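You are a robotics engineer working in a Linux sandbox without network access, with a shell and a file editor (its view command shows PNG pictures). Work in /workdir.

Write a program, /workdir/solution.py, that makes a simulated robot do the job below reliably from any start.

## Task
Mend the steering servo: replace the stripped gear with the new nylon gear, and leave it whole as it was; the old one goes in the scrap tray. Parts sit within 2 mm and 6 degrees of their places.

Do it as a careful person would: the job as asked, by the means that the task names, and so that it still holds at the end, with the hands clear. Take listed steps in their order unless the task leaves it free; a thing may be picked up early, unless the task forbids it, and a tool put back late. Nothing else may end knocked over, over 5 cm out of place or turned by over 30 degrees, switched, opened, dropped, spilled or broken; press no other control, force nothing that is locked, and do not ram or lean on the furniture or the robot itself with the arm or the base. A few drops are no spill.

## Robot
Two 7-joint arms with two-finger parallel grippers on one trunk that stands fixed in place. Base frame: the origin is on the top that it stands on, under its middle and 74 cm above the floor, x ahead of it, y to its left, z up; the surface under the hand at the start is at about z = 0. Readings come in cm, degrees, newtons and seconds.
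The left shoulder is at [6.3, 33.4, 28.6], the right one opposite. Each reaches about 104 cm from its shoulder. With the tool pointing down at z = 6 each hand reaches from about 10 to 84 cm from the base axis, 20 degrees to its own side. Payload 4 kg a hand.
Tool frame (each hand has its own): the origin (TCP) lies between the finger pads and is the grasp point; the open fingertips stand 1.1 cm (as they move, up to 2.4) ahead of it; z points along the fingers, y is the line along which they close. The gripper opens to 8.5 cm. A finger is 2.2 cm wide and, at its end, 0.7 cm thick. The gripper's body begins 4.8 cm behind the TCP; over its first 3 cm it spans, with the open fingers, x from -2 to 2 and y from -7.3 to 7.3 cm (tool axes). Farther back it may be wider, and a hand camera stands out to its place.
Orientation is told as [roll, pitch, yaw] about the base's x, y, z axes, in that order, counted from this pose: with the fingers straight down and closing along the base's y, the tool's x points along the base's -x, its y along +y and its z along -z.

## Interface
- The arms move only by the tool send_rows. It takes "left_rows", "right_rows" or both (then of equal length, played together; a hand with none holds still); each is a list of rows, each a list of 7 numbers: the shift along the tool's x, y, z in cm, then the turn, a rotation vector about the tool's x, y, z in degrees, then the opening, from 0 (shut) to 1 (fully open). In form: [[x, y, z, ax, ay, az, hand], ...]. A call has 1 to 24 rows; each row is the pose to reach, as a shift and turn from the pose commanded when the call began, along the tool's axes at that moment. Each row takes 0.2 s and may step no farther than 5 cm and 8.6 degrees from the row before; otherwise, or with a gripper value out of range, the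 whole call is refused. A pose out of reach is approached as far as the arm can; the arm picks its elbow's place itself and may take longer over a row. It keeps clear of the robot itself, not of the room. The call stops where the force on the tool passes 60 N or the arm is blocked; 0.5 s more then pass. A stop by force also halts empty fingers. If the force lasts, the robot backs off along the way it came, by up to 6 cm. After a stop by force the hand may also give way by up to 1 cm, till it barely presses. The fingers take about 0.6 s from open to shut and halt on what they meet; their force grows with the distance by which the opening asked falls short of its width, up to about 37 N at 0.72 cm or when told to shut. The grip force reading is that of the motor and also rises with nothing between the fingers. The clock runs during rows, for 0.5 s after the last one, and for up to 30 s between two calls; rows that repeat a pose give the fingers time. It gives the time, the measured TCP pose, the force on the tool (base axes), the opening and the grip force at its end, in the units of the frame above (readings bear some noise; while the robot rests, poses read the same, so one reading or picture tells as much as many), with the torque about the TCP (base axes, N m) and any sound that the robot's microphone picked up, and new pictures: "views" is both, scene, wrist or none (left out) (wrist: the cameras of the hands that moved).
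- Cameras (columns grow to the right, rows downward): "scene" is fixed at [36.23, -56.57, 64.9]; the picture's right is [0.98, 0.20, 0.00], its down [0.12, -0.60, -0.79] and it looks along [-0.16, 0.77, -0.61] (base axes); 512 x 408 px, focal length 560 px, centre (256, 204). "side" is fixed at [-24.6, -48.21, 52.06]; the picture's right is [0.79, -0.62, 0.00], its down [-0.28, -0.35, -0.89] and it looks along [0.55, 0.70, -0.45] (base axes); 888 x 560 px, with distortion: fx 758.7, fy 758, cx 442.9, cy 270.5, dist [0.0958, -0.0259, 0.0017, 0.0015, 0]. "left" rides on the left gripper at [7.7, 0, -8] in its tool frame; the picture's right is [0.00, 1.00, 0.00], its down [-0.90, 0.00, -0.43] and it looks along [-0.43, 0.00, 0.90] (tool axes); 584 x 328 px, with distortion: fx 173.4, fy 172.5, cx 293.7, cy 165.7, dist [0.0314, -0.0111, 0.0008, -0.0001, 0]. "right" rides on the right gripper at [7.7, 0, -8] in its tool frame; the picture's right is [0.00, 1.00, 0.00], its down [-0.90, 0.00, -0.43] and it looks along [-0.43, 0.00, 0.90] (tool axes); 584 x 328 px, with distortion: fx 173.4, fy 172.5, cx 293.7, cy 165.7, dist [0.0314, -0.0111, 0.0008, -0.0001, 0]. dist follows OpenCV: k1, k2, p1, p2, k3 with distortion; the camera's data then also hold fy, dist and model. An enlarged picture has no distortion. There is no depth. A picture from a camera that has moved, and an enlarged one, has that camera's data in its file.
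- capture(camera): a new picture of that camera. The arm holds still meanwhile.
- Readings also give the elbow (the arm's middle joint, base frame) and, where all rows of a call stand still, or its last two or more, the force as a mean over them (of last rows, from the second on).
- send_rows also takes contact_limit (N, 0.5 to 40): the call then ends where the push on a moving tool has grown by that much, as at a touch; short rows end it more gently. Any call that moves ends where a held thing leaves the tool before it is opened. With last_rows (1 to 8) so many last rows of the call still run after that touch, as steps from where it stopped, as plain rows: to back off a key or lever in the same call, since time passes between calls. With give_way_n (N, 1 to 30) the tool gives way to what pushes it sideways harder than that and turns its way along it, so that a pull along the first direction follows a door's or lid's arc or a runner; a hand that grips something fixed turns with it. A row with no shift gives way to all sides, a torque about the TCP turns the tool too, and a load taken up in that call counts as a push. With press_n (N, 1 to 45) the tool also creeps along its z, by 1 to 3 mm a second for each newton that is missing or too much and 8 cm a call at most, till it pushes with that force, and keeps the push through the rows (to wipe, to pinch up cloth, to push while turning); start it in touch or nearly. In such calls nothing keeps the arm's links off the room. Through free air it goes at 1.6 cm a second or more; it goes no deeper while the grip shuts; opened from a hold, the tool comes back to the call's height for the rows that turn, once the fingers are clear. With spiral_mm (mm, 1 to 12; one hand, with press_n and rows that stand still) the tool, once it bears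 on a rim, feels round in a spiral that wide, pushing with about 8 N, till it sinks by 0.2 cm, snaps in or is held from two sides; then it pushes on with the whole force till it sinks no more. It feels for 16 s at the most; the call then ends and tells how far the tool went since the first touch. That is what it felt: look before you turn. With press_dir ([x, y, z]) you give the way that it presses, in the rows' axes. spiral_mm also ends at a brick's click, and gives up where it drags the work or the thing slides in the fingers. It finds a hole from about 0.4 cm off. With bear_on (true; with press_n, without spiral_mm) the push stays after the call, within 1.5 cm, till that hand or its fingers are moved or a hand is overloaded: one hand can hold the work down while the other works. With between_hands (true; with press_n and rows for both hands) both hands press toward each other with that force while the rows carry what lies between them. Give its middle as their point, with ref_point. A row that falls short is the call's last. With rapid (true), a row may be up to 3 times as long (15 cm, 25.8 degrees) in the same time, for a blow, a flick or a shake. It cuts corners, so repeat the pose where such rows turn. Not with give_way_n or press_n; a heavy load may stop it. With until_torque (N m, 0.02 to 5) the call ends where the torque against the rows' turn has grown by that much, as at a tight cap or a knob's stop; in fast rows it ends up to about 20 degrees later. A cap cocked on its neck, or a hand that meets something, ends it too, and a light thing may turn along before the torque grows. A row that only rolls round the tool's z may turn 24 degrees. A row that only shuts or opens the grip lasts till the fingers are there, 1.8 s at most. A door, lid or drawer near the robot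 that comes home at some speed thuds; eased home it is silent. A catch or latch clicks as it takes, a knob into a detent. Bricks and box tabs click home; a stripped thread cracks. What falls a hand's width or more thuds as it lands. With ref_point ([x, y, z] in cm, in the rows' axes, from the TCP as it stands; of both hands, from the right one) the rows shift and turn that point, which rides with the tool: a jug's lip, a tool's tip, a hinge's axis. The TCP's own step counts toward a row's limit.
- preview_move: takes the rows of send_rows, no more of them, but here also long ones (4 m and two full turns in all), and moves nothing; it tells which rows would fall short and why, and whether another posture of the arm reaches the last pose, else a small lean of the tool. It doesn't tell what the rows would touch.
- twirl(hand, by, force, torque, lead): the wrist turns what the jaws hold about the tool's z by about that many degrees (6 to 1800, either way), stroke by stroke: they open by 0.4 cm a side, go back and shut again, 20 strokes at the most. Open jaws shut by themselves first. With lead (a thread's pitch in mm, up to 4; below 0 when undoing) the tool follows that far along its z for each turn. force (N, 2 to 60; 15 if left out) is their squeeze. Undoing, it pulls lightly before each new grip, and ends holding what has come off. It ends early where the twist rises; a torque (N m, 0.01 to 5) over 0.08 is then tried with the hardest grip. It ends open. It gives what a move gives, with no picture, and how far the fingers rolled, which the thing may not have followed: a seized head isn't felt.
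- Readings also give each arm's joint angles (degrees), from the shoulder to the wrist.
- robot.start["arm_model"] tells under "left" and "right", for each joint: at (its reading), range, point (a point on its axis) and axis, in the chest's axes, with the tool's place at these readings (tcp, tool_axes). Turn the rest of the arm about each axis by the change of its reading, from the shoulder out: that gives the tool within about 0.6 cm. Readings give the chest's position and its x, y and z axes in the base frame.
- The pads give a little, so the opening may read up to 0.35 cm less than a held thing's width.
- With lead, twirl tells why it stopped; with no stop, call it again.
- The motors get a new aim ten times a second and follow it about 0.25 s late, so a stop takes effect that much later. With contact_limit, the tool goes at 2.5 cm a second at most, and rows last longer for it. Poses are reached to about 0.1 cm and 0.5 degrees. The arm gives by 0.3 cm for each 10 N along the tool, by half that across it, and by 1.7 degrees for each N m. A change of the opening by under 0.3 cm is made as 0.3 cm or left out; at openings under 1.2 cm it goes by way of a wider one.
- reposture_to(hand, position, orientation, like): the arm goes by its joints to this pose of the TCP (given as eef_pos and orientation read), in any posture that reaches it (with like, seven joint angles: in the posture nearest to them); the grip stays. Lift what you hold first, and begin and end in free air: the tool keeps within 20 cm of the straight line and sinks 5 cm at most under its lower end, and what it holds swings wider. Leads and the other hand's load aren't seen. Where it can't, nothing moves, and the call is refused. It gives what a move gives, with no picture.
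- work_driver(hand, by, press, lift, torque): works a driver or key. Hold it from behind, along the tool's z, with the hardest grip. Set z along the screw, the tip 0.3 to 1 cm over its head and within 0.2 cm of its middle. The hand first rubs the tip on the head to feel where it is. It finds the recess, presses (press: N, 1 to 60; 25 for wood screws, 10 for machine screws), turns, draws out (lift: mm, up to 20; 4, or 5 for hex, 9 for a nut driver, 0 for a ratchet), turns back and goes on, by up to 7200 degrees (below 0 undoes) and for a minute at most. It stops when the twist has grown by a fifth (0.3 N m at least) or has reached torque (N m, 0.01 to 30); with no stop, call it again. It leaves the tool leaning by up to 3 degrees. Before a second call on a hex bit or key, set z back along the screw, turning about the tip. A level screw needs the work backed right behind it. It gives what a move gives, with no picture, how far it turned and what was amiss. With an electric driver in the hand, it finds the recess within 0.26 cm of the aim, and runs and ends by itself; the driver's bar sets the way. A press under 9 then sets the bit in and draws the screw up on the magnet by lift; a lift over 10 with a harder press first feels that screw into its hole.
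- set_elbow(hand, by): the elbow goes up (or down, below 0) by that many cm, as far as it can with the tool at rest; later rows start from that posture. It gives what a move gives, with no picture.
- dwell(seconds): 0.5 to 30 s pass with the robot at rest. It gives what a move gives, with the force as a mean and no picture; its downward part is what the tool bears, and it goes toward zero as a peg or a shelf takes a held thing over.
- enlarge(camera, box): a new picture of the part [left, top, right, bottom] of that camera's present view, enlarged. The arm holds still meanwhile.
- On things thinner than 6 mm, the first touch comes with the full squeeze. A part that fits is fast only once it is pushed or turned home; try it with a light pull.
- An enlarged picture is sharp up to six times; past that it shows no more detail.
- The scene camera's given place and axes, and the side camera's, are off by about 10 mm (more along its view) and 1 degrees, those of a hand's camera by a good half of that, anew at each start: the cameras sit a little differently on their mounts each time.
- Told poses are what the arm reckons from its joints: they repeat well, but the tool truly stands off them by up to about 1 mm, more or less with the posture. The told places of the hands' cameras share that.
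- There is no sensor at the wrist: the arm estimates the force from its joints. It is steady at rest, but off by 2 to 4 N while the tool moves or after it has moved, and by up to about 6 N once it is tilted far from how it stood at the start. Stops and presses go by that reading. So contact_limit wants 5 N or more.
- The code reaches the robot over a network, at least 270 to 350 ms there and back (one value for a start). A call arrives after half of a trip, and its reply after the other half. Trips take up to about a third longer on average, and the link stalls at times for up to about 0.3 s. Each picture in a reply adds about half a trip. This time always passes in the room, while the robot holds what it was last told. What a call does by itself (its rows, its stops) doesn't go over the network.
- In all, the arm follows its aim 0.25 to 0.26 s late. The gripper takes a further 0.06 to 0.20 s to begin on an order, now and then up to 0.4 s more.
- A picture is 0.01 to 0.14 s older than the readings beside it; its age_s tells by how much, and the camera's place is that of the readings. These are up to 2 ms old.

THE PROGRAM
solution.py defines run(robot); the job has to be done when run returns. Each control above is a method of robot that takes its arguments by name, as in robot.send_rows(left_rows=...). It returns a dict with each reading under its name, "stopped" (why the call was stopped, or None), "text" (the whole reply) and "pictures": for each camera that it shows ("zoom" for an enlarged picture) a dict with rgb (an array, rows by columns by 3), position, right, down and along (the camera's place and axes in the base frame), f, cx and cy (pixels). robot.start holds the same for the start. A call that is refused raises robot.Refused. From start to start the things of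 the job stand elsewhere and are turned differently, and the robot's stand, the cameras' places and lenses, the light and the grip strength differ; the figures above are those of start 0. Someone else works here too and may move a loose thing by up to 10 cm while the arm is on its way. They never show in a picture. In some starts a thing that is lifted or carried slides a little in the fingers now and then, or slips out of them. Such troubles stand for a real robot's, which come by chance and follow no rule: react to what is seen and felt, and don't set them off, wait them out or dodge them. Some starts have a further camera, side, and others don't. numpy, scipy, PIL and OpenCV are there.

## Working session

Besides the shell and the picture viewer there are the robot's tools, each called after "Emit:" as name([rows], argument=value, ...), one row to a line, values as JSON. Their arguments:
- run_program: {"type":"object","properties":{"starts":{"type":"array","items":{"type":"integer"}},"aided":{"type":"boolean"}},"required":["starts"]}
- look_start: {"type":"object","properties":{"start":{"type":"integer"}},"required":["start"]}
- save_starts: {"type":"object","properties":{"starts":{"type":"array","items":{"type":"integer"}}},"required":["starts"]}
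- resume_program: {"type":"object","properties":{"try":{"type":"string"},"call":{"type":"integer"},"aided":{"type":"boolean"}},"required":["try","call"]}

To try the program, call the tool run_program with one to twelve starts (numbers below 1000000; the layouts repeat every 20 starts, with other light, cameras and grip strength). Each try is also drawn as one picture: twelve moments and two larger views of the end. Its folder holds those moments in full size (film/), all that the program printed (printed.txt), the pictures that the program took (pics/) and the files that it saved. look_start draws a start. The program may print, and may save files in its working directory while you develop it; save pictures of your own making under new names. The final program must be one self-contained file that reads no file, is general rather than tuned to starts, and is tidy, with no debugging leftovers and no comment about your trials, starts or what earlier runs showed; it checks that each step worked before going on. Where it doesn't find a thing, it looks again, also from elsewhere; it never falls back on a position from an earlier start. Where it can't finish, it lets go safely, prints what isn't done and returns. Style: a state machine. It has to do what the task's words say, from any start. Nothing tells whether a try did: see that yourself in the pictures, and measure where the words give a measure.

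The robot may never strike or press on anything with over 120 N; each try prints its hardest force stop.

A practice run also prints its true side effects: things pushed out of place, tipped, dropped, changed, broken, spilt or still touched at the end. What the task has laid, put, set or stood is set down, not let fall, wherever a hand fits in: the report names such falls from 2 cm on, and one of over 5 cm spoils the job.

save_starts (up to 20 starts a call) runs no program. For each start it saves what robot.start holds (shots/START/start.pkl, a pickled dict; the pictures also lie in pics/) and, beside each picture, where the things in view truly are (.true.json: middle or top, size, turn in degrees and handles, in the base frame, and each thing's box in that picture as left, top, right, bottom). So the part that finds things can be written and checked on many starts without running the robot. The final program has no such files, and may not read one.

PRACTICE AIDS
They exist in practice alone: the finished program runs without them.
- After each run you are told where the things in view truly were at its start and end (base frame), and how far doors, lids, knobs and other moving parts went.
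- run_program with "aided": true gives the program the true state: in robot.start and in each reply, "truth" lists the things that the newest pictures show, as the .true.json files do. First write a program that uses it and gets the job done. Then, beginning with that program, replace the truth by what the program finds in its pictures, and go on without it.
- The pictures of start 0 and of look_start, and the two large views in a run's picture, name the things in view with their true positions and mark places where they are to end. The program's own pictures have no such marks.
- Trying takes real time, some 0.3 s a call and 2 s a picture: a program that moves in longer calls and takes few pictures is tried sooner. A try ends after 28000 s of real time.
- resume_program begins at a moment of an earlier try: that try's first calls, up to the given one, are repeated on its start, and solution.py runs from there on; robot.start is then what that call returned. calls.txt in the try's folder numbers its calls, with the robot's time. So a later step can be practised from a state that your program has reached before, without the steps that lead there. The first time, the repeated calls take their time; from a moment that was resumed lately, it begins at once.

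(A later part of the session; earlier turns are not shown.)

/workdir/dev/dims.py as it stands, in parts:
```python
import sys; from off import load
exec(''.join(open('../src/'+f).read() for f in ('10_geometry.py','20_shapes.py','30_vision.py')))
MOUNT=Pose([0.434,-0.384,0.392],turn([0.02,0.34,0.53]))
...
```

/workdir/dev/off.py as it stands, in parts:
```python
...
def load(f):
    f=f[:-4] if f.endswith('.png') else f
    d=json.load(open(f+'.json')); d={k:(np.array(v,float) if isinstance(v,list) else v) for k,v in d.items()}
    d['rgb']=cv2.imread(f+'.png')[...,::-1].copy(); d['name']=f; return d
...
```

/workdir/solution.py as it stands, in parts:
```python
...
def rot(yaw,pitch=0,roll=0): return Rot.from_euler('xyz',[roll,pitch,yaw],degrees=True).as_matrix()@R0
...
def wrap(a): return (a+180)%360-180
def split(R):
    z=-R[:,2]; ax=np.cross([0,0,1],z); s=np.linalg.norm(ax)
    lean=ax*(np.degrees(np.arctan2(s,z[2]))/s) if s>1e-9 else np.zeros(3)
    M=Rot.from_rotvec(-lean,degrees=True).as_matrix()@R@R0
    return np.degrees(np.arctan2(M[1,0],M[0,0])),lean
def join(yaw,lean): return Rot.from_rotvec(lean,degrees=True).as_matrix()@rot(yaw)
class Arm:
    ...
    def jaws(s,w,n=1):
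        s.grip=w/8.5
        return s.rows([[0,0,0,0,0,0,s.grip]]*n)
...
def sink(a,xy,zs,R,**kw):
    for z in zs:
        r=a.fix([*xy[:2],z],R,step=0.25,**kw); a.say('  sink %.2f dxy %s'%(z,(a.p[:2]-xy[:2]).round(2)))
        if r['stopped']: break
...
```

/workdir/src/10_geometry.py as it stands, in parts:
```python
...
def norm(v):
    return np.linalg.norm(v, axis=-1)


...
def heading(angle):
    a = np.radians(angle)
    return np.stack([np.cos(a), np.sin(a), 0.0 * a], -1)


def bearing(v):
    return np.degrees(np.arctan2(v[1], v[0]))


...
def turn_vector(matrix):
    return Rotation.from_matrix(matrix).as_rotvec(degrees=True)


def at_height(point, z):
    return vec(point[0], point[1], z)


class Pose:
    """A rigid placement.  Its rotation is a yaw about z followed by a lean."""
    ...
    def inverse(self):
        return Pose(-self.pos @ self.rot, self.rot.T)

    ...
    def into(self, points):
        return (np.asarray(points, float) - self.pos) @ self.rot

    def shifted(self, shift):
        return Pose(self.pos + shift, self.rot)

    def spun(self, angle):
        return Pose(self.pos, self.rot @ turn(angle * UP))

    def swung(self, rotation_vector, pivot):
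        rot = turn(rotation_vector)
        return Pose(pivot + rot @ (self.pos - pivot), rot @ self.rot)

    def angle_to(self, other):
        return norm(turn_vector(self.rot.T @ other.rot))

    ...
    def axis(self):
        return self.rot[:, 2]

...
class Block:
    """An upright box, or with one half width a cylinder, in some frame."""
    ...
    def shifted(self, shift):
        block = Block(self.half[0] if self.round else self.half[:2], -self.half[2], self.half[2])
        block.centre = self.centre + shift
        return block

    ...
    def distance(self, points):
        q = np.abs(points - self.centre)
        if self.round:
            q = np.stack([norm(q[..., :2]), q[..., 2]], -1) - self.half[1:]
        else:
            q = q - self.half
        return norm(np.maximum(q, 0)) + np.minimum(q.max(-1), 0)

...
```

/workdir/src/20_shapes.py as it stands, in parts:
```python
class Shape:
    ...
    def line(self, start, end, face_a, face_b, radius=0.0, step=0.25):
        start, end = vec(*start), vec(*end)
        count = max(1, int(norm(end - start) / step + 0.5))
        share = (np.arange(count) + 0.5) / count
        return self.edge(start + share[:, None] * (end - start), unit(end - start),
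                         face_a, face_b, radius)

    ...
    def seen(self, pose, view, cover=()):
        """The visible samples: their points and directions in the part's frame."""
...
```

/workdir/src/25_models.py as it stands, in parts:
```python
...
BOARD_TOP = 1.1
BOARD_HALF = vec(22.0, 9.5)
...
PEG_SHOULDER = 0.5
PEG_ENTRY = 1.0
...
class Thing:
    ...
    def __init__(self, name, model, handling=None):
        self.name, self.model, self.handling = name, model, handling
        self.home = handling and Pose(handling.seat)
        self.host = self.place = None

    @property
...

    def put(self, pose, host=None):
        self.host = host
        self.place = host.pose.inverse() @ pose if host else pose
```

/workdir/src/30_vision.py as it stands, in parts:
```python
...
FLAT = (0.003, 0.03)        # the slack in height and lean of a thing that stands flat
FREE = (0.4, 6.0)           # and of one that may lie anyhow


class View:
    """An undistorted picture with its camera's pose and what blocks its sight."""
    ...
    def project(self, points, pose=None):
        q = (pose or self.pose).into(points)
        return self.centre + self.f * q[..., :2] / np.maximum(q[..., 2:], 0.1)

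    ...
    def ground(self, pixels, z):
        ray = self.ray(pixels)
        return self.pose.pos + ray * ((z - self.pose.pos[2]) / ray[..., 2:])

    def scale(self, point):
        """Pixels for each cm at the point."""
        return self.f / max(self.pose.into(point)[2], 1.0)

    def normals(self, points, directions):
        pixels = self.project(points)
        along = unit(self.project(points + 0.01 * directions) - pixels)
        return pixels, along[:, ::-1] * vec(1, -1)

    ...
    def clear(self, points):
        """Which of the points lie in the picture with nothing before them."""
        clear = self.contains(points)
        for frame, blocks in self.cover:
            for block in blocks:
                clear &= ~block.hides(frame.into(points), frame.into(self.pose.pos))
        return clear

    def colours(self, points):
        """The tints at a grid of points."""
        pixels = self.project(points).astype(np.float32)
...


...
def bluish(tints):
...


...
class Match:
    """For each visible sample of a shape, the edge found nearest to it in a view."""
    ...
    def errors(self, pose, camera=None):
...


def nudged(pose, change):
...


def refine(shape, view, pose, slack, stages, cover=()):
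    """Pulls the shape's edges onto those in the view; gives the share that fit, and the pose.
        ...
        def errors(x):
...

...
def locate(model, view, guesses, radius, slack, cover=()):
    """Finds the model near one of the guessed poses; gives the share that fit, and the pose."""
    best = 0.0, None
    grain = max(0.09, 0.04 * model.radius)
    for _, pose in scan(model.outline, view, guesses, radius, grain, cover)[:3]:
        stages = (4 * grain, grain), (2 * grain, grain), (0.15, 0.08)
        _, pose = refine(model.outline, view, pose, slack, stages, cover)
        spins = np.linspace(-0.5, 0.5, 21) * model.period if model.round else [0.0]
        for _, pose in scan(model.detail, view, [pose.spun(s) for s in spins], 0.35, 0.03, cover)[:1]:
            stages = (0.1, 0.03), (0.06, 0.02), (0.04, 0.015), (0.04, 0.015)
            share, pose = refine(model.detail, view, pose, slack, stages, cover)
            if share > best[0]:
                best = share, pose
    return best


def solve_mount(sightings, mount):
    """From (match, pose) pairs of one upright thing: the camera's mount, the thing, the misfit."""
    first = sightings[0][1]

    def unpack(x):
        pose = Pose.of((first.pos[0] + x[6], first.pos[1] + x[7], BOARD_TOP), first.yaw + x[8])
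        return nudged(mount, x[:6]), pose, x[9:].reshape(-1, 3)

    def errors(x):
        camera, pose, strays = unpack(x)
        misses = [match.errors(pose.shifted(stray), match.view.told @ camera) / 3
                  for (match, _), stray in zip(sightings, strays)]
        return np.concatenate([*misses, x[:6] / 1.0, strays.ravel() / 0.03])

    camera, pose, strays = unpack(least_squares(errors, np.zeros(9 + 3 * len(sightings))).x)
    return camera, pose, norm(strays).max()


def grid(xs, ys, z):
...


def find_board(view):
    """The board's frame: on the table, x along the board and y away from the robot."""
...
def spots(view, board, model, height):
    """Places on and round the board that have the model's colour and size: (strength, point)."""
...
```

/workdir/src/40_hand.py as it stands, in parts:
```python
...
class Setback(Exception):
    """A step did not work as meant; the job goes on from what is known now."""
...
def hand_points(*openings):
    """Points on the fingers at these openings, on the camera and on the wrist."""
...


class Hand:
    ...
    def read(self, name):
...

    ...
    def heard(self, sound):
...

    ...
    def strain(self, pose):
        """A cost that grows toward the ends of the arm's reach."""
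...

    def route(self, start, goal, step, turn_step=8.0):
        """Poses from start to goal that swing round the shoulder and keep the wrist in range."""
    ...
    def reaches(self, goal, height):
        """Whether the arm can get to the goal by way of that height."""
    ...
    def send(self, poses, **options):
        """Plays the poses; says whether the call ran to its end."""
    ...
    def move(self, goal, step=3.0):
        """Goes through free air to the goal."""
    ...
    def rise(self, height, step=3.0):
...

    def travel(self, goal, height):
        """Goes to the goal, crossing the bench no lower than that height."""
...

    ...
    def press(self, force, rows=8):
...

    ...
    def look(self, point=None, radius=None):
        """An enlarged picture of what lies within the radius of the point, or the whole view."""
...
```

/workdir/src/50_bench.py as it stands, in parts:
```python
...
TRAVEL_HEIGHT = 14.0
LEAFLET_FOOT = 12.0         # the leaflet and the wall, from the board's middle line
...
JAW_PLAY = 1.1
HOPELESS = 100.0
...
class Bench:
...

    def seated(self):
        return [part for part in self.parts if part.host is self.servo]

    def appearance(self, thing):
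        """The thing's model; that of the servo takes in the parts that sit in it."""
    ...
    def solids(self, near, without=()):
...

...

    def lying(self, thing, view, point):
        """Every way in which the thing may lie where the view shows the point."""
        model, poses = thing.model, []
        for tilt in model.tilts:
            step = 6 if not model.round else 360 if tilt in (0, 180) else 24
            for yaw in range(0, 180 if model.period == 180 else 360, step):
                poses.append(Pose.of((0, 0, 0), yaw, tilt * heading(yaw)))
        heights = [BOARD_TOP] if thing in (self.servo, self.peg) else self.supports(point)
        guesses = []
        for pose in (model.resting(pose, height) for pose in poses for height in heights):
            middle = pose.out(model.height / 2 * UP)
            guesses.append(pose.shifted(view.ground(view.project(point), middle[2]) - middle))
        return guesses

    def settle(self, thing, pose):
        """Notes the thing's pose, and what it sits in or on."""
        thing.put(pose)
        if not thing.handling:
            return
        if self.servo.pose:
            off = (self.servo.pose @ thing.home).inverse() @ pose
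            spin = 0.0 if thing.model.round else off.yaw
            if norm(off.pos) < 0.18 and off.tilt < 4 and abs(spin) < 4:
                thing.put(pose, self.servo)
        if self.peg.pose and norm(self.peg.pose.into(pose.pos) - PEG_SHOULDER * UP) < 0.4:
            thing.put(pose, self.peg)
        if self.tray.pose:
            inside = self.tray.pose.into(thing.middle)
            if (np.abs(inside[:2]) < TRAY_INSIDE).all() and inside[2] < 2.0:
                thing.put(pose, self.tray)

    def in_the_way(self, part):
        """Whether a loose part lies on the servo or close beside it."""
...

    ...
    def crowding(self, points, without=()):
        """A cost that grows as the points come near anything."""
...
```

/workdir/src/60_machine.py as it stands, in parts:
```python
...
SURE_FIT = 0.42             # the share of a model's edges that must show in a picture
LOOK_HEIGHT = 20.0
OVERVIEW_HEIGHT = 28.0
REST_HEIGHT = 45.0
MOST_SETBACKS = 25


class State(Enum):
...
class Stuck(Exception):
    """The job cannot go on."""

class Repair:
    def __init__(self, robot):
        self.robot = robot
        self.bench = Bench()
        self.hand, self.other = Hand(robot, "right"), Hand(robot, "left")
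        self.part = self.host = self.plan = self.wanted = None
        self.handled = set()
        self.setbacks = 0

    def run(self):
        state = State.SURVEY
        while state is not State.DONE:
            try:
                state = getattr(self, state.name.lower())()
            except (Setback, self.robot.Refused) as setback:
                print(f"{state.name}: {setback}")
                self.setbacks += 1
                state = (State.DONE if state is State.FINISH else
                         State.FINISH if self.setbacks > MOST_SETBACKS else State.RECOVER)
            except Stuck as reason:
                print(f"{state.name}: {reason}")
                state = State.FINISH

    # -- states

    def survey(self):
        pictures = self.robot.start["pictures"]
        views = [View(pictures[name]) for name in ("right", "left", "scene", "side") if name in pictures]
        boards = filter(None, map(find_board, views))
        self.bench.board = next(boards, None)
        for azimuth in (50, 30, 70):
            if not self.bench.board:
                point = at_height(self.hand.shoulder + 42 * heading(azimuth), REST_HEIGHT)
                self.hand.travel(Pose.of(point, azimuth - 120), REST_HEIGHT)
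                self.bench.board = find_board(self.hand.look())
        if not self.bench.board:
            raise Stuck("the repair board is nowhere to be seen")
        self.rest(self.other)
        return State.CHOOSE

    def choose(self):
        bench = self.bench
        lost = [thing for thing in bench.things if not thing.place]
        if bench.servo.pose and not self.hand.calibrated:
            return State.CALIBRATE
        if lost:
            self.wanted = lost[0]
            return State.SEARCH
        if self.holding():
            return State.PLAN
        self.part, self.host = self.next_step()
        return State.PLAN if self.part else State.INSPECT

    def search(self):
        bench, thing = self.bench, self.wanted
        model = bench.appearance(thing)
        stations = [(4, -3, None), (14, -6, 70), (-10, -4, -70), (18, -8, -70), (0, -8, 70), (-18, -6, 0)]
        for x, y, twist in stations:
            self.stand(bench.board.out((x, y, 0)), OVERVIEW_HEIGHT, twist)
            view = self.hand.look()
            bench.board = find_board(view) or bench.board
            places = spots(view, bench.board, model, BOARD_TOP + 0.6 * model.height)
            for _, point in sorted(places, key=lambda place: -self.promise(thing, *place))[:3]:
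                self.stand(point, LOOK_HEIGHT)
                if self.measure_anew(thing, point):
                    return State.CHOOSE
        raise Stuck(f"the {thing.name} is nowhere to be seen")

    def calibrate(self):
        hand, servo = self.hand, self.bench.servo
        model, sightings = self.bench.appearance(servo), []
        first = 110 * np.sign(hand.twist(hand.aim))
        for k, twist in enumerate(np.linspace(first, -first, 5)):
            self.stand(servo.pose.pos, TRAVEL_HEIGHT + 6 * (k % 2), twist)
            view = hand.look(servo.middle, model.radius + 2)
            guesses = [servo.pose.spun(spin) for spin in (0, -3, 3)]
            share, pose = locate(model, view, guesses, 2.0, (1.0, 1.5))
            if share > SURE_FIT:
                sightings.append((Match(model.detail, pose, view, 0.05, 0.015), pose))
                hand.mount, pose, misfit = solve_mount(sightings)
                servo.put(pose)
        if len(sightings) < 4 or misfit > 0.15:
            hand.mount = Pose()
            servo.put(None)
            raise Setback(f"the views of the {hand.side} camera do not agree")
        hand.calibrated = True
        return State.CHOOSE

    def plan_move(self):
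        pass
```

```bash
cd /workdir/src; python - <<'E'
s=open('30_vision.py').read()
s=s.replace('''        spins = np.linspace(-0.5, 0.5, 21) * model.period if model.round else [0.0]
''','''        spins = np.unique(np.linspace(-0.5, 0.5, 21) * model.period * model.round)
''').replace('''            stages = (0.1, 0.03), (0.06, 0.02), (0.04, 0.015), (0.04, 0.015)
            share, pose = refine(model.detail, view, pose, slack, stages, cover)
''','''            share, pose = refine(model.detail, view, pose, slack, FINE_STAGES, cover)
''').replace('''# and of one that may lie anyhow
''','''# and of one that may lie anyhow
FINE_STAGES = (0.1, 0.03), (0.06, 0.02), (0.04, 0.015), (0.04, 0.015)
''').replace('def solve_mount(sightings, mount):','def solve_mount(sightings):').replace('nudged(mount, x[:6])','nudged(Pose(), x[:6])').replace('x[:6] / 1.0','x[:6]')
s=s.replace('''    def scale(self, point):''','''    def slid(self, pose, point, z):
        """The pose moved along the line of sight through the point, till its foot is at z."""
        return pose.shifted(self.ground(self.project(point), point[2] + z - pose.pos[2]) - point)

    def scale(self, point):''')
open('30_vision.py','w').write(s)
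s=open('50_bench.py').read()
s=s.replace('''    def settle(self''','''    def level(self, part, pose):
        """The height of the seat or the surface on which the part stands upright, if it does."""
        places = [self.servo.pose.out(part.home.pos), self.peg.pose.out(PEG_SHOULDER * UP),
                  at_height(pose.pos, self.ground(pose.pos))]
        heights = [place[2] for place in places if norm(place - pose.pos) < 0.35]
        return heights[0] if heights and pose.tilt < 5 else None

    def settle(self''').replace('''        places = [self.servo.pose.out(part.home.pos), self.peg.pose.out(PEG_SHOULDER * UP),
                  at_height(pose.pos, self.ground(pose.pos))]
''','''        seats = (self.servo, part.home.pos), (self.peg, PEG_SHOULDER * UP)
        places = [host.pose.out(seat) for host, seat in seats if host.pose]
        places.append(at_height(pose.pos, self.ground(pose.pos)))
''')
open('50_bench.py','w').write(s)
s=open('25_models.py').read()
s=s.replace('''        self.host = self.place = None
''','''        self.host = self.place = self.last_seen = None
''').replace('''    def put(self, pose, host=None):''','''    def lose(self):
        self.last_seen = self.middle if self.pose else self.last_seen
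        self.host = self.place = None

    def put(self, pose, host=None):''')
open('25_models.py','w').write(s)
s=open('60_machine.py').read()
s=s[:s.index('class Repair:')].replace("MOST_SETBACKS = 25\n","MOST_SETBACKS = 25\nMOST_STATES = 400\n")+'''class Repair:
    def __init__(self, robot):
        self.robot = robot
        self.bench = Bench()
        self.hand, self.other = Hand(robot, "right"), Hand(robot, "left")
        self.part = self.host = self.way = None     # what goes where (no host: the board), and how
        self.handled = set()
        self.swapped = False

    def run(self):
        state, setbacks, count = State.SURVEY, 0, 0
        while state is not State.DONE:
            count += 1
            try:
                if state is State.CHOOSE and (setbacks > MOST_SETBACKS or count > MOST_STATES):
                    raise Stuck("too many attempts")
                state = getattr(self, state.name.lower())()
            except (Setback, self.robot.Refused) as setback:
                print(f"{state.name}: {setback}")
                setbacks += 1
                state = State.RECOVER
            except Stuck as reason:
                print(f"{state.name}: {reason}")
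                state = State.FINISH

    # -- the states

    def survey(self):
        pictures = self.robot.start["pictures"]
        views = [View(pictures[name]) for name in ("right", "left", "scene", "side") if name in pictures]
        self.bench.board = next(filter(None, map(find_board, views)), None)
        for azimuth in (50, 30, 70):
            if not self.bench.board:
                point = at_height(self.hand.shoulder + 42 * heading(azimuth), REST_HEIGHT)
                self.hand.travel(Pose.of(point, azimuth - 120), REST_HEIGHT)
                self.bench.board = find_board(self.hand.look())
        if not self.bench.board:
            raise Stuck("the repair board is nowhere to be seen")
        self.rest(self.other)
        return State.CHOOSE

    def choose(self):
        if self.bench.servo.pose and not self.hand.calibrated:
            return State.CALIBRATE
        if self.bench.lost():
            return State.SEARCH
        if not self.holding():
            self.part, self.host = self.bench.next_step()
        return State.PLAN if self.part else State.INSPECT

    def search(self):
        bench, thing = self.bench, self.bench.lost()[0]
        if thing.last_seen is not None and self.find_at(thing, thing.last_seen):
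            return State.CHOOSE
        model = bench.appearance(thing)
        stations = (4, -3, None), (14, -6, 70), (-10, -4, -70), (18, -8, -70), (0, -8, 70), (-18, -6, 0)
        for x, y, twist in stations:
            self.stand(bench.board.out((x, y, 0)), OVERVIEW_HEIGHT, twist)
            view = self.hand.look()
            bench.board = find_board(view) or bench.board
            places = spots(view, bench.board, model, BOARD_TOP + 0.6 * model.height)
            for _, point in sorted(places, key=lambda place: -bench.promise(thing, *place))[:3]:
                if self.find_at(thing, point):
                    return State.CHOOSE
        raise Stuck(f"the {thing.name} is nowhere to be seen")

    def calibrate(self):
        hand, servo = self.hand, self.bench.servo
        model, sightings, misfit = self.bench.appearance(servo), [], 0.0
        first = np.copysign(110, hand.twist(hand.aim))
        for count, twist in enumerate(np.linspace(first, -first, 5)):
            self.stand(servo.pose.pos, TRAVEL_HEIGHT + 6 * (count % 2), twist)
            view = hand.look(servo.middle, model.radius + 2)
            guesses = [servo.pose.spun(spin) for spin in (0, -3, 3)]
            share, pose = locate(model, view, guesses, 2.0, (1.0, 1.5))
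            if share > SURE_FIT:
                sightings.append((Match(model.detail, pose, view, 0.05, 0.015), pose))
                hand.mount, pose, misfit = solve_mount(sightings)
                servo.put(pose)
        if len(sightings) < 4 or misfit > 0.15:
            hand.mount = Pose()
            servo.lose()
            raise Setback(f"the views of the {hand.side} camera do not agree")
        hand.calibrated = True
        return State.CHOOSE

    def plan(self):
        bench, held = self.bench, self.holding()
        self.way = bench.plan(self.hand, self.part, self.host, [self.hand])
        if not self.way and self.host and (held or self.swapped or self.host is bench.peg):
            self.host = None
            self.way = bench.plan(self.hand, self.part, None, [self.hand, self.other])
        if self.way:
            return State.CARRY if held else State.APPROACH
        if held:
            raise Stuck(f"there is no place for the {self.part.name}")
        self.rest(self.hand)
        self.hand, self.other, self.swapped = self.other, self.hand, True
        self.hand.barred = []
        return State.CHOOSE

    def approach(self):
        hand, part = self.hand, self.part
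        planned = part.pose
        self.go(self.grasp_pose(), TRAVEL_HEIGHT)
        hand.jaws(part.handling.width + JAW_PLAY)
        if part.host:
            self.measure(part.host)
        self.measure(part)
        if not differ(part.pose, planned) and self.grasp_pose().pos[2] < TRAVEL_HEIGHT - 7:
            hand.move(self.grasp_pose().shifted(4 * UP))
            self.measure(part)
        return State.CHOOSE if differ(part.pose, planned) else State.GRASP

    def grasp(self):
        hand, part = self.hand, self.part
        goal, width = self.grasp_pose(), part.handling.width
        hand.move(goal.shifted(2.5 * UP), 1.0)
        if hand.sink(2.5, 0.3) and hand.pose.pos[2] > goal.pos[2] + 0.15:
            raise Setback(f"the fingers met something on their way to the {part.name}")
        hand.jaws(width - 1.0)
        self.handled.add(part)
        if abs(hand.opening - width) > 0.25:
            part.lose()
            raise Setback(f"the fingers did not close on the {part.name}")
        part.put(part.pose, hand)
        hand.rise(goal.pos[2] + part.handling.entry + 0.4, 0.25)
        hand.rise(TRAVEL_HEIGHT, 1.5)
        return State.CARRY

    def carry(self):
        hand, planned = self.hand, self.berth_pose()
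        self.keep_hold()
        goal = self.set_pose()
        self.go(goal @ Pose((self.part.model.radius - 1.2, 0, 0)), TRAVEL_HEIGHT)
        self.keep_hold()
        if self.host:
            self.measure(self.host)
        else:
            self.see_room(planned.pos)
        self.measure(self.part)
        sure = not differ(self.berth_pose(), planned) and not differ(self.set_pose(), goal, 1.0, 5.0)
        return State.SET if sure else State.CHOOSE

    def set(self):
        hand, part, bench = self.hand, self.part, self.bench
        entries = {bench.servo: part.handling.entry, bench.peg: PEG_ENTRY, bench.tray: 2.2}
        hover = entries.get(self.host, 0.3) + 0.6
        planned = self.set_pose()
        hand.move(planned.shifted(hover * UP), 1.5)
        self.keep_hold()
        self.measure(part)
        goal = self.set_pose()
        if differ(goal, planned):
            raise Setback(f"the {part.name} slid in the fingers")
        hand.move(goal.shifted(hover * UP), 0.3)
        hand.sink(hover + 0.6, 0.12)
        self.keep_hold()
        if self.host is bench.servo and part.handling.snaps and hand.pose.pos[2] < goal.pos[2] + 1.0:
            self.snap_home()
        gap = hand.pose.pos[2] - goal.pos[2]
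        if gap > (0.2 if self.host in (bench.servo, bench.peg) else 0.6):
            raise Setback(f"the {part.name} stopped {gap:.1f} cm short of its place")
        part.put(self.berth_pose(), self.host)
        hand.jaws(part.handling.width + JAW_PLAY)
        hand.rise(hand.aim.pos[2] + 2.5, 0.6)
        return State.CHECK

    def check(self):
        self.hand.rise(TRAVEL_HEIGHT)
        if self.host:
            self.measure(self.host)
        self.measure(self.part)
        if self.host and self.part.host is not self.host:
            raise Setback(f"the {self.part.name} is not where it should be")
        self.swapped = False
        return State.CHOOSE

    def inspect(self):
        bench = self.bench
        self.hand.jaws(FULL_OPENING)
        for things in ((bench.tray, bench.stripped), (bench.servo, bench.cover, bench.horn)):
            self.stand(things[0].pose.pos, TRAVEL_HEIGHT + 2)
            for thing in things:
                self.measure(thing)
        return State.CHOOSE if bench.next_step()[0] else State.FINISH

    def recover(self):
        hand = self.hand
        if not self.holding():
            hand.jaws(max(hand.asked, hand.opening + JAW_PLAY * (hand.opening > hand.asked + 0.3)))
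        hand.aim = hand.pose
        hand.send(hand.route(hand.aim, hand.aim.shifted(max(TRAVEL_HEIGHT - hand.aim.pos[2], 1) * UP), 0.5))
        return State.CHOOSE if self.bench.board else State.FINISH

    def finish(self):
        hand = self.hand
        if self.holding():
            self.put_aside()
        hand.send(hand.route(hand.aim, Pose(at_height(hand.aim.pos, max(hand.aim.pos[2], OVERVIEW_HEIGHT)),
                                            hand.aim.rot), 2.0))
        undone = [f"the {part.name} is not in the {host.name}" for part, host in self.bench.ends()
                  if part.host is not host]
        print("Not done: " + "; ".join(undone) if undone else "The servo is mended.")
        return State.DONE

    # -- moving

    def grasp_pose(self):
        return self.part.pose @ self.way.grasp

    def berth_pose(self):
        return self.host.pose @ self.way.berth if self.host else self.way.berth

    def set_pose(self):
        return self.berth_pose() @ self.part.place.inverse()

    def go(self, pose, height):
        """Brings the hand over the pose, to that height."""
        goal = Pose(at_height(pose.pos, height), pose.rot)
        try:
            self.hand.travel(goal, max(self.hand.aim.pos[2], height))
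        except Setback:
            self.hand.barred.append(pose)
            raise

    def stand(self, point, height, twist=None):
        """Brings the hand over the point, or as near as it can get, for a look."""
        hand, options = self.hand, []
        twist = hand.twist(hand.aim) if twist is None else twist
        points = hand_points(FULL_OPENING)
        for offset in (vec(0, 0, 0), *(7 * heading(np.arange(0, 360, 60)))):
            place = at_height(point + offset, height)
            for roll in (twist, *range(-120, 121, 30)):
                pose = Pose.of(place, bearing(place - hand.shoulder) + roll - 180)
                cost = hand.strain(pose) + self.bench.crowding(pose.out(points), [self.part])
                options.append((cost + norm(offset) / 4 + abs(roll - twist) / 60, pose))
        for cost, pose in sorted(options, key=lambda option: option[0]):
            if cost < HOPELESS and hand.reaches(pose, hand.aim.pos[2]):
                self.go(pose, height)
                return True
        return False

    def rest(self, hand):
        """Lifts the hand and swings it away from the board, clear of the wall."""
        board, options = self.bench.board, []
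        hand.rise(REST_HEIGHT)
        twist, points = np.clip(hand.twist(hand.aim), -120, 120), hand_points(FULL_OPENING)
        for azimuth in range(-75, 76, 15):
            place = at_height(hand.shoulder + 25 * heading(azimuth), REST_HEIGHT)
            pose = Pose.of(place, azimuth + twist - 180)
            room = [self.bench.room(step.out(points)) for step in hand.route(hand.aim, pose, 5.0, 20.0)]
            if min(room) > min(room[0], 4.0) - 1.0 and room[-1] > 3.0:
                options.append((Block(BOARD_HALF, 0, 100).distance(board.into(place)), pose))
        for _, pose in sorted(options, key=lambda option: -option[0]):
            if hand.reaches(pose, REST_HEIGHT):
                return hand.move(pose)

    def holding(self):
        """Whether the part is in the hand; one that has left it is lost."""
        part = self.part
        if part and part.host is self.hand and self.hand.opening < part.handling.width - 0.4:
            part.lose()
        return bool(part) and part.host is self.hand

    def keep_hold(self):
        if not self.holding():
            raise Setback(f"the {self.part.name} left the fingers")

    def snap_home(self):
        hand = self.hand
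        for force in (22, 32):
            hand.press(force)
            if hand.heard("click"):
                break
        hand.press(2, rows=4)

    def put_aside(self):
        """Sets the part down, on a free spot of the board if there is one in reach."""
        hand = self.hand
        self.host, self.way = None, self.bench.plan(hand, self.part, None, [hand])
        if self.way:
            self.go(self.set_pose(), TRAVEL_HEIGHT)
        hand.sink(hand.aim.pos[2], 0.3)
        self.part.lose()
        hand.jaws(hand.opening + JAW_PLAY)

    # -- looking

    def fit(self, thing, view, guesses, radius):
        """Fits the thing to the view and notes its place; says whether it was there."""
        bench, held = self.bench, thing.host is self.hand
        model = bench.appearance(thing)
        cover = bench.solids(guesses[0].pos, [thing, *(bench.seated() if thing is bench.servo else ())])
        flat = thing in (bench.servo, bench.peg) and self.hand.calibrated
        share, pose = locate(model, view, guesses, radius, FLAT if flat else FREE, cover)
        if share < SURE_FIT or bench.mistaken(thing, view, pose):
            return False
        if held:
            thing.put(pose, self.hand)
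            return True
        level = bench.level(thing, pose) if thing.handling else None
        if level is not None:
            upright = Pose.of(pose.pos, pose.yaw)
            middle = thing.handling.grip * UP
            upright = upright.shifted(pose.out(middle) - upright.out(middle))
            upright = view.slid(upright, pose.out(middle), level)
            _, pose = refine(model.detail, view, upright, FLAT, FINE_STAGES, cover)
        bench.settle(thing, pose)
        if thing.host is bench.servo and thing not in self.handled and model.round:
            thing.home = Pose.of(thing.handling.seat, thing.place.yaw)
            bench.nylon.home = bench.stripped.home
        return True

    def measure(self, thing):
        """Looks closely at a thing, where it is believed to be."""
        pose, middle = thing.pose, thing.middle
        view = self.hand.look(middle, thing.model.radius + 1.0)
        if self.fit(thing, view, [pose], 0.6):
            return
        if thing.host is self.hand:
            hinge, grip = self.hand.pose.rot[:, 1], pose.out(thing.handling.grip * UP)
            guesses = [pose.swung(angle * hinge, grip).shifted(drop * UP)
                       for angle in range(-48, 49, 8) for drop in (0, -0.5)]
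            if not self.fit(thing, view, guesses, 1.5):
                raise Setback(f"the {thing.name} cannot be made out in the fingers")
        elif not self.fit(thing, view, self.bench.lying(thing, view, middle), 2.0):
            thing.lose()
            raise Setback(f"the {thing.name} is not where it was")

    def find_at(self, thing, point):
        if not self.stand(point, LOOK_HEIGHT):
            return False
        view = self.hand.look(point, thing.model.radius + 3.0)
        return self.fit(thing, view, self.bench.lying(thing, view, point), 2.5)

    def see_room(self, spot):
        """Makes sure that nothing has come to lie where the part is to be set down."""
        bench, reach = self.bench, self.part.model.radius + 1.0
        view = self.hand.look(spot, reach + 1.0)
        view.cover = [*view.cover, *bench.solids(spot)]
        steps = np.arange(-reach, reach, 0.2)
        points = grid(spot[0] + steps, spot[1] + steps, BOARD_TOP)
        shown = view.clear(points.reshape(-1, 3)).reshape(points.shape[:2])
        shown &= norm(points - spot) < reach - 0.3
        if (~bluish(view.colours(points)))[shown].sum() * 0.2 ** 2 > 1.0:
            bench.spoilt_spots.append(spot)
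            raise Setback("the spot on the board is not free")


def differ(pose, other, distance=0.4, angle=4.0):
    return norm(pose.pos - other.pos) > distance or pose.angle_to(other) > angle


def run(robot):
    Repair(robot).run()
'''
open('60_machine.py','w').write(s)
s=open('50_bench.py').read()
s=s.replace('''    def seated(self):''','''    def ends(self):
        """Each part with the place where it is to end, in the order of the work."""
        return [(self.stripped, self.tray),
                *((part, self.servo) for part in (self.nylon, self.output, self.cover, self.horn))]

    def next_step(self):
        """The part that is to move next, and its new host; with no host it goes on the board."""
        steps = [(part, host) for part, host in self.ends() if part.host is not host]
        if self.nylon.host is not self.servo:
            aside = {self.output: self.peg, self.stripped: self.tray}
            steps = [(part, aside.get(part)) for part in self.seated()] + steps
        if not steps:
            return None, None
        strays = [(part, None) for part in self.parts if part is not steps[0][0] and self.in_the_way(part)]
        return (strays + steps)[0]

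    def lost(self):
        return [thing for thing in self.things if not thing.place]

    def seated(self):''')
s=s.replace('''    def lying(self''','''    def promise(self, thing, strength, point):
        """How likely it is that a spot of the right colour is the thing."""
        taken = any(other.pose and norm((other.middle - point)[:2]) < other.model.radius
                    for other in self.things if other is not thing)
        far = 0.0 if thing.last_seen is None else norm((point - thing.last_seen)[:2])
        beyond = self.board.into(point)[1] > LEAFLET_FOOT
        return strength * np.exp(-far / 20) * (0.4 if taken else 1.0) * (0.2 if beyond else 1.0)

    def mistaken(self, thing, view, pose):
        """Whether what fits as one of the two like gears has the colour of the other."""
        if thing not in (self.nylon, self.stripped):
            return False
        face = (thing.handling.grip + np.copysign(0.24, pose.axis[2])) * UP
        points = pose.out(face + 0.85 * heading(np.arange(0, 360, 15)))
        red, blue, _ = np.median(view.colours(points[None])[0], 0)
        return (red - blue > 0.42) != (thing is self.stripped)

    def lying(self''')
open('50_bench.py','w').write(s)
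E
cd ../dev; cat > debug.py <<'E'


# ---- development hooks (not part of the final program)
import time as _time, pickle as _pickle
np.set_printoptions(precision=2, suppress=True, linewidth=200)
_N = [0]; _J = [None]
def _p(pose): return 'None' if pose is None else '%s yaw %.1f tilt %.1f' % (pose.pos, pose.yaw, pose.tilt)
def _draw(model, pose, view, cover, text):
    im = view.rgb.copy()
    if pose is not None:
        p, d, idx = model.detail.seen(pose, view, cover); m = Match(model.detail, pose, view, 0.04, 0.015, cover)
        ok = set(m.index[np.abs(m.errors(pose)) < 1.2]) if len(m.index) else set()
        if len(p):
            px, n = view.normals(pose.out(p), d @ pose.rot.T)
            for q, nn, i in zip(px, n, idx):
                t = vec(nn[1], -nn[0]) * 1.2
                cv2.line(im, tuple(((q - t) * 16).astype(int)), tuple(((q + t) * 16).astype(int)), (0, 255, 0) if i in ok else (255, 0, 255), 1, cv2.LINE_AA, 4)
    cv2.putText(im, text, (4, 320), 0, 0.5, (255, 255, 0), 1)
    return im
_locate = locate
def locate(model, view, guesses, radius, slack, cover=()):
    t = _time.process_time(); share, pose = _locate(model, view, guesses, radius, slack, cover); _N[0] += 1
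    print('      L%03d n=%d share %.2f %s (%.1fs)' % (_N[0], len(guesses), share, _p(pose), _time.process_time() - t))
    cv2.imwrite('L%03d.jpg' % _N[0], _draw(model, pose, view, cover, '%.2f' % share)[..., ::-1])
    pl = lambda p: (p.pos, p.rot)
    bl = lambda c: [(pl(f), [(b.round, b.half, b.centre) for b in bs]) for f, bs in c]
    b = _J[0].bench
    _pickle.dump(dict(rgb=cv2.imencode('.png', view.rgb)[1], f=view.f, centre=view.centre, pose=pl(view.pose), told=pl(view.told), vcover=bl(view.cover), guesses=[pl(g) for g in guesses], radius=radius, slack=slack, cover=bl(cover), share=share, result=pose and pl(pose),
                      name=next((t.name for t in b.things if t.model is model), 'servo'), seated=[p.name for p in b.seated()], held=_J[0].part.name if _J[0].part and _J[0].part.host is _J[0].hand else None), open('L%03d.pkl' % _N[0], 'wb'))
    return share, pose
_solve = solve_mount
def solve_mount(s):
    r = _solve(s); print('      mount', r[0].pos, turn_vector(r[0].rot), _p(r[1]), 'misfit %.3f' % r[2]); return r
_send = Hand.send
def _dsend(self, poses, **o):
    r = _send(self, poses, **o); t = self.reading['text']
    extra = [l for l in t.split('\n') if not l.startswith(('t:', 'left_', 'right_', 'chest')) and 'joints allow' not in l]
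    F = self.read('contact_force')
    if extra or o or norm(F) > 5 or not r:
        print('      send', o or '', 'at', self.pose.pos, 'err', self.pose.pos - poses[-1].pos, 'F', F, 'w', self.opening, extra or '')
    return r
Hand.send = _dsend
_reaches = Hand.reaches
def _dreach(self, goal, h):
    n = len(self.barred); r = _reaches(self, goal, h)
    if len(self.barred) > n: print('      unreachable', _p(goal))
    return r
Hand.reaches = _dreach
def _wrap_state(name):
    f = getattr(Repair, name)
    def g(self):
        _J[0] = self; t = _time.process_time()
        if name != 'choose': print('%6.1f %s %s %s -> %s' % (self.hand.reading['t'], name.upper(), self.hand.side, self.bench.lost()[0].name if name == 'search' else self.part and self.part.name, self.host and self.host.name))
        r = f(self)
        if name == 'survey': print('      board', _p(self.bench.board), 'rest', _p(self.other.pose))
        if name == 'plan' and self.way: print('      grasp', _p(self.grasp_pose()), 'berth', _p(self.berth_pose()), 'goal', _p(self.berth_pose() @ self.way.grasp), '(%.1fs)' % (_time.process_time() - t))
        return r
    setattr(Repair, name, g)
for _s in State:
    if _s is not State.DONE: _wrap_state(_s.name.lower())
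_fit = Repair.fit
def _dfit(self, thing, view, guesses, radius):
    r = _fit(self, thing, view, guesses, radius)
    if r and thing.host: print('         %s in %s: %s' % (thing.name, getattr(thing.host, 'name', 'hand'), _p(thing.place)), thing.place.lean if thing.host is self.hand else '')
    return r
Repair.fit = _dfit
E
cat > ../build.sh <<'E'
#!/bin/bash
cd /workdir
if [ "$1" = final ]; then cat src/*.py > solution.py; else cat src/*.py dev/debug.py > solution.py; fi
python -c "import ast;ast.parse(open('/workdir/solution.py').read())" && wc -l solution.py
E
chmod +x ../build.sh; ../build.sh
cat > o1.py <<'E'
import glob,pickle,json
exec(''.join(open(f).read() for f in sorted(glob.glob('../src/*.py'))))
np.set_printoptions(precision=1,suppress=True,linewidth=200)
B=Bench()
for k in range(20):
    s=pickle.load(open(f'../shots/{k}/start.pkl','rb')); T={}
    for cam in s['pictures']:
        for t in json.load(open(f'../shots/{k}/pics/000_{cam}.true.json'))['things']:
            if 'centre' in t: T[t['name']]=t
    o=[]
    for cam in ('right','left','scene','side'):
        if cam not in s['pictures']: continue
        b=find_board(View(s['pictures'][cam]))
        o.append(cam+' '+('None' if b is None else '%s %.1f'%((b.pos-T['repair board']['centre'])[:2],wrap(b.yaw-T['repair board']['yaw']))))
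    print(k,o)
E
python o1.py
```

```text
1558 solution.py
0 ['right None', 'left None', 'scene [-0.   0.2] 0.3', 'side [-1.2 -1.2] -0.2']
1 ['right [0.3 0.6] 1.3', 'left None', 'scene None', 'side None']
2 ['right [ 0.2 -0.5] 0.1', 'left None', 'scene [ 2.7 -0.7] -1.3', 'side None']
3 ['right None', 'left None', 'scene [0.7 1.5] 0.6', 'side None']
4 ['right None', 'left None', 'scene None', 'side None']
5 ['right None', 'left None', 'scene None', 'side [0.8 0.9] 1.3']
6 ['right [-0.7  0.3] 0.3', 'left [0.6 0.6] 0.8', 'scene [0.6 1. ] 0.5', 'side [ 1.2 -0.1] 19.5']
7 ['right [0.8 0.5] -0.9', 'left [0.9 0.9] -0.2', 'scene [-1.6 -1.1] 0.3', 'side [-0.6  0.1] 0.3']
8 ['right [0.2 0.4] 0.6', 'left None', 'scene [-0.3  0.2] -0.2', 'side [-1.  -0.9] -0.7']
9 ['right [0.2 0.1] 0.5', 'left None', 'scene [-0.4  1.1] 0.0', 'side [ 0.3 -0.8] 0.3']
10 ['right [0.9 1.3] 0.5', 'left None', 'scene None', 'side None']
11 ['right [-0.6 -0. ] -0.7', 'left [0.2 0.3] -1.1', 'scene None', 'side [0.4 0.4] -0.1']
12 ['right [-0.9  0.1] -0.4', 'left None', 'scene [ 0.6 -0.2] -0.9', 'side None']
13 ['right [4.1 0.1] -12.5', 'left [4.1 1.6] -12.8', 'scene None', 'side [-0.2 -2.3] -0.2']
14 ['right None', 'left None', 'scene [1.1 1.2] -0.1', 'side [1.  0.3] -1.1']
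15 ['right [0.4 0.9] -0.2', 'left None', 'scene [-0.6 -2.5] -1.4', 'side None']
16 ['right [0.  0.1] 0.2', 'left [ 0.7 -0.7] -0.1', 'scene [0.3 0.7] 0.3', 'side None']
17 ['right None', 'left [-0.4  0.2] -0.5', 'scene None', 'side [-0.5 -0.9] 0.7']
18 ['right None', 'left [3.1 0.1] 7.8', 'scene [-0.  -0.1] 0.7', 'side [0.4 0.2] 0.2']
19 ['right [0.6 0.3] -0.1', 'left None', 'scene None', 'side None']
```

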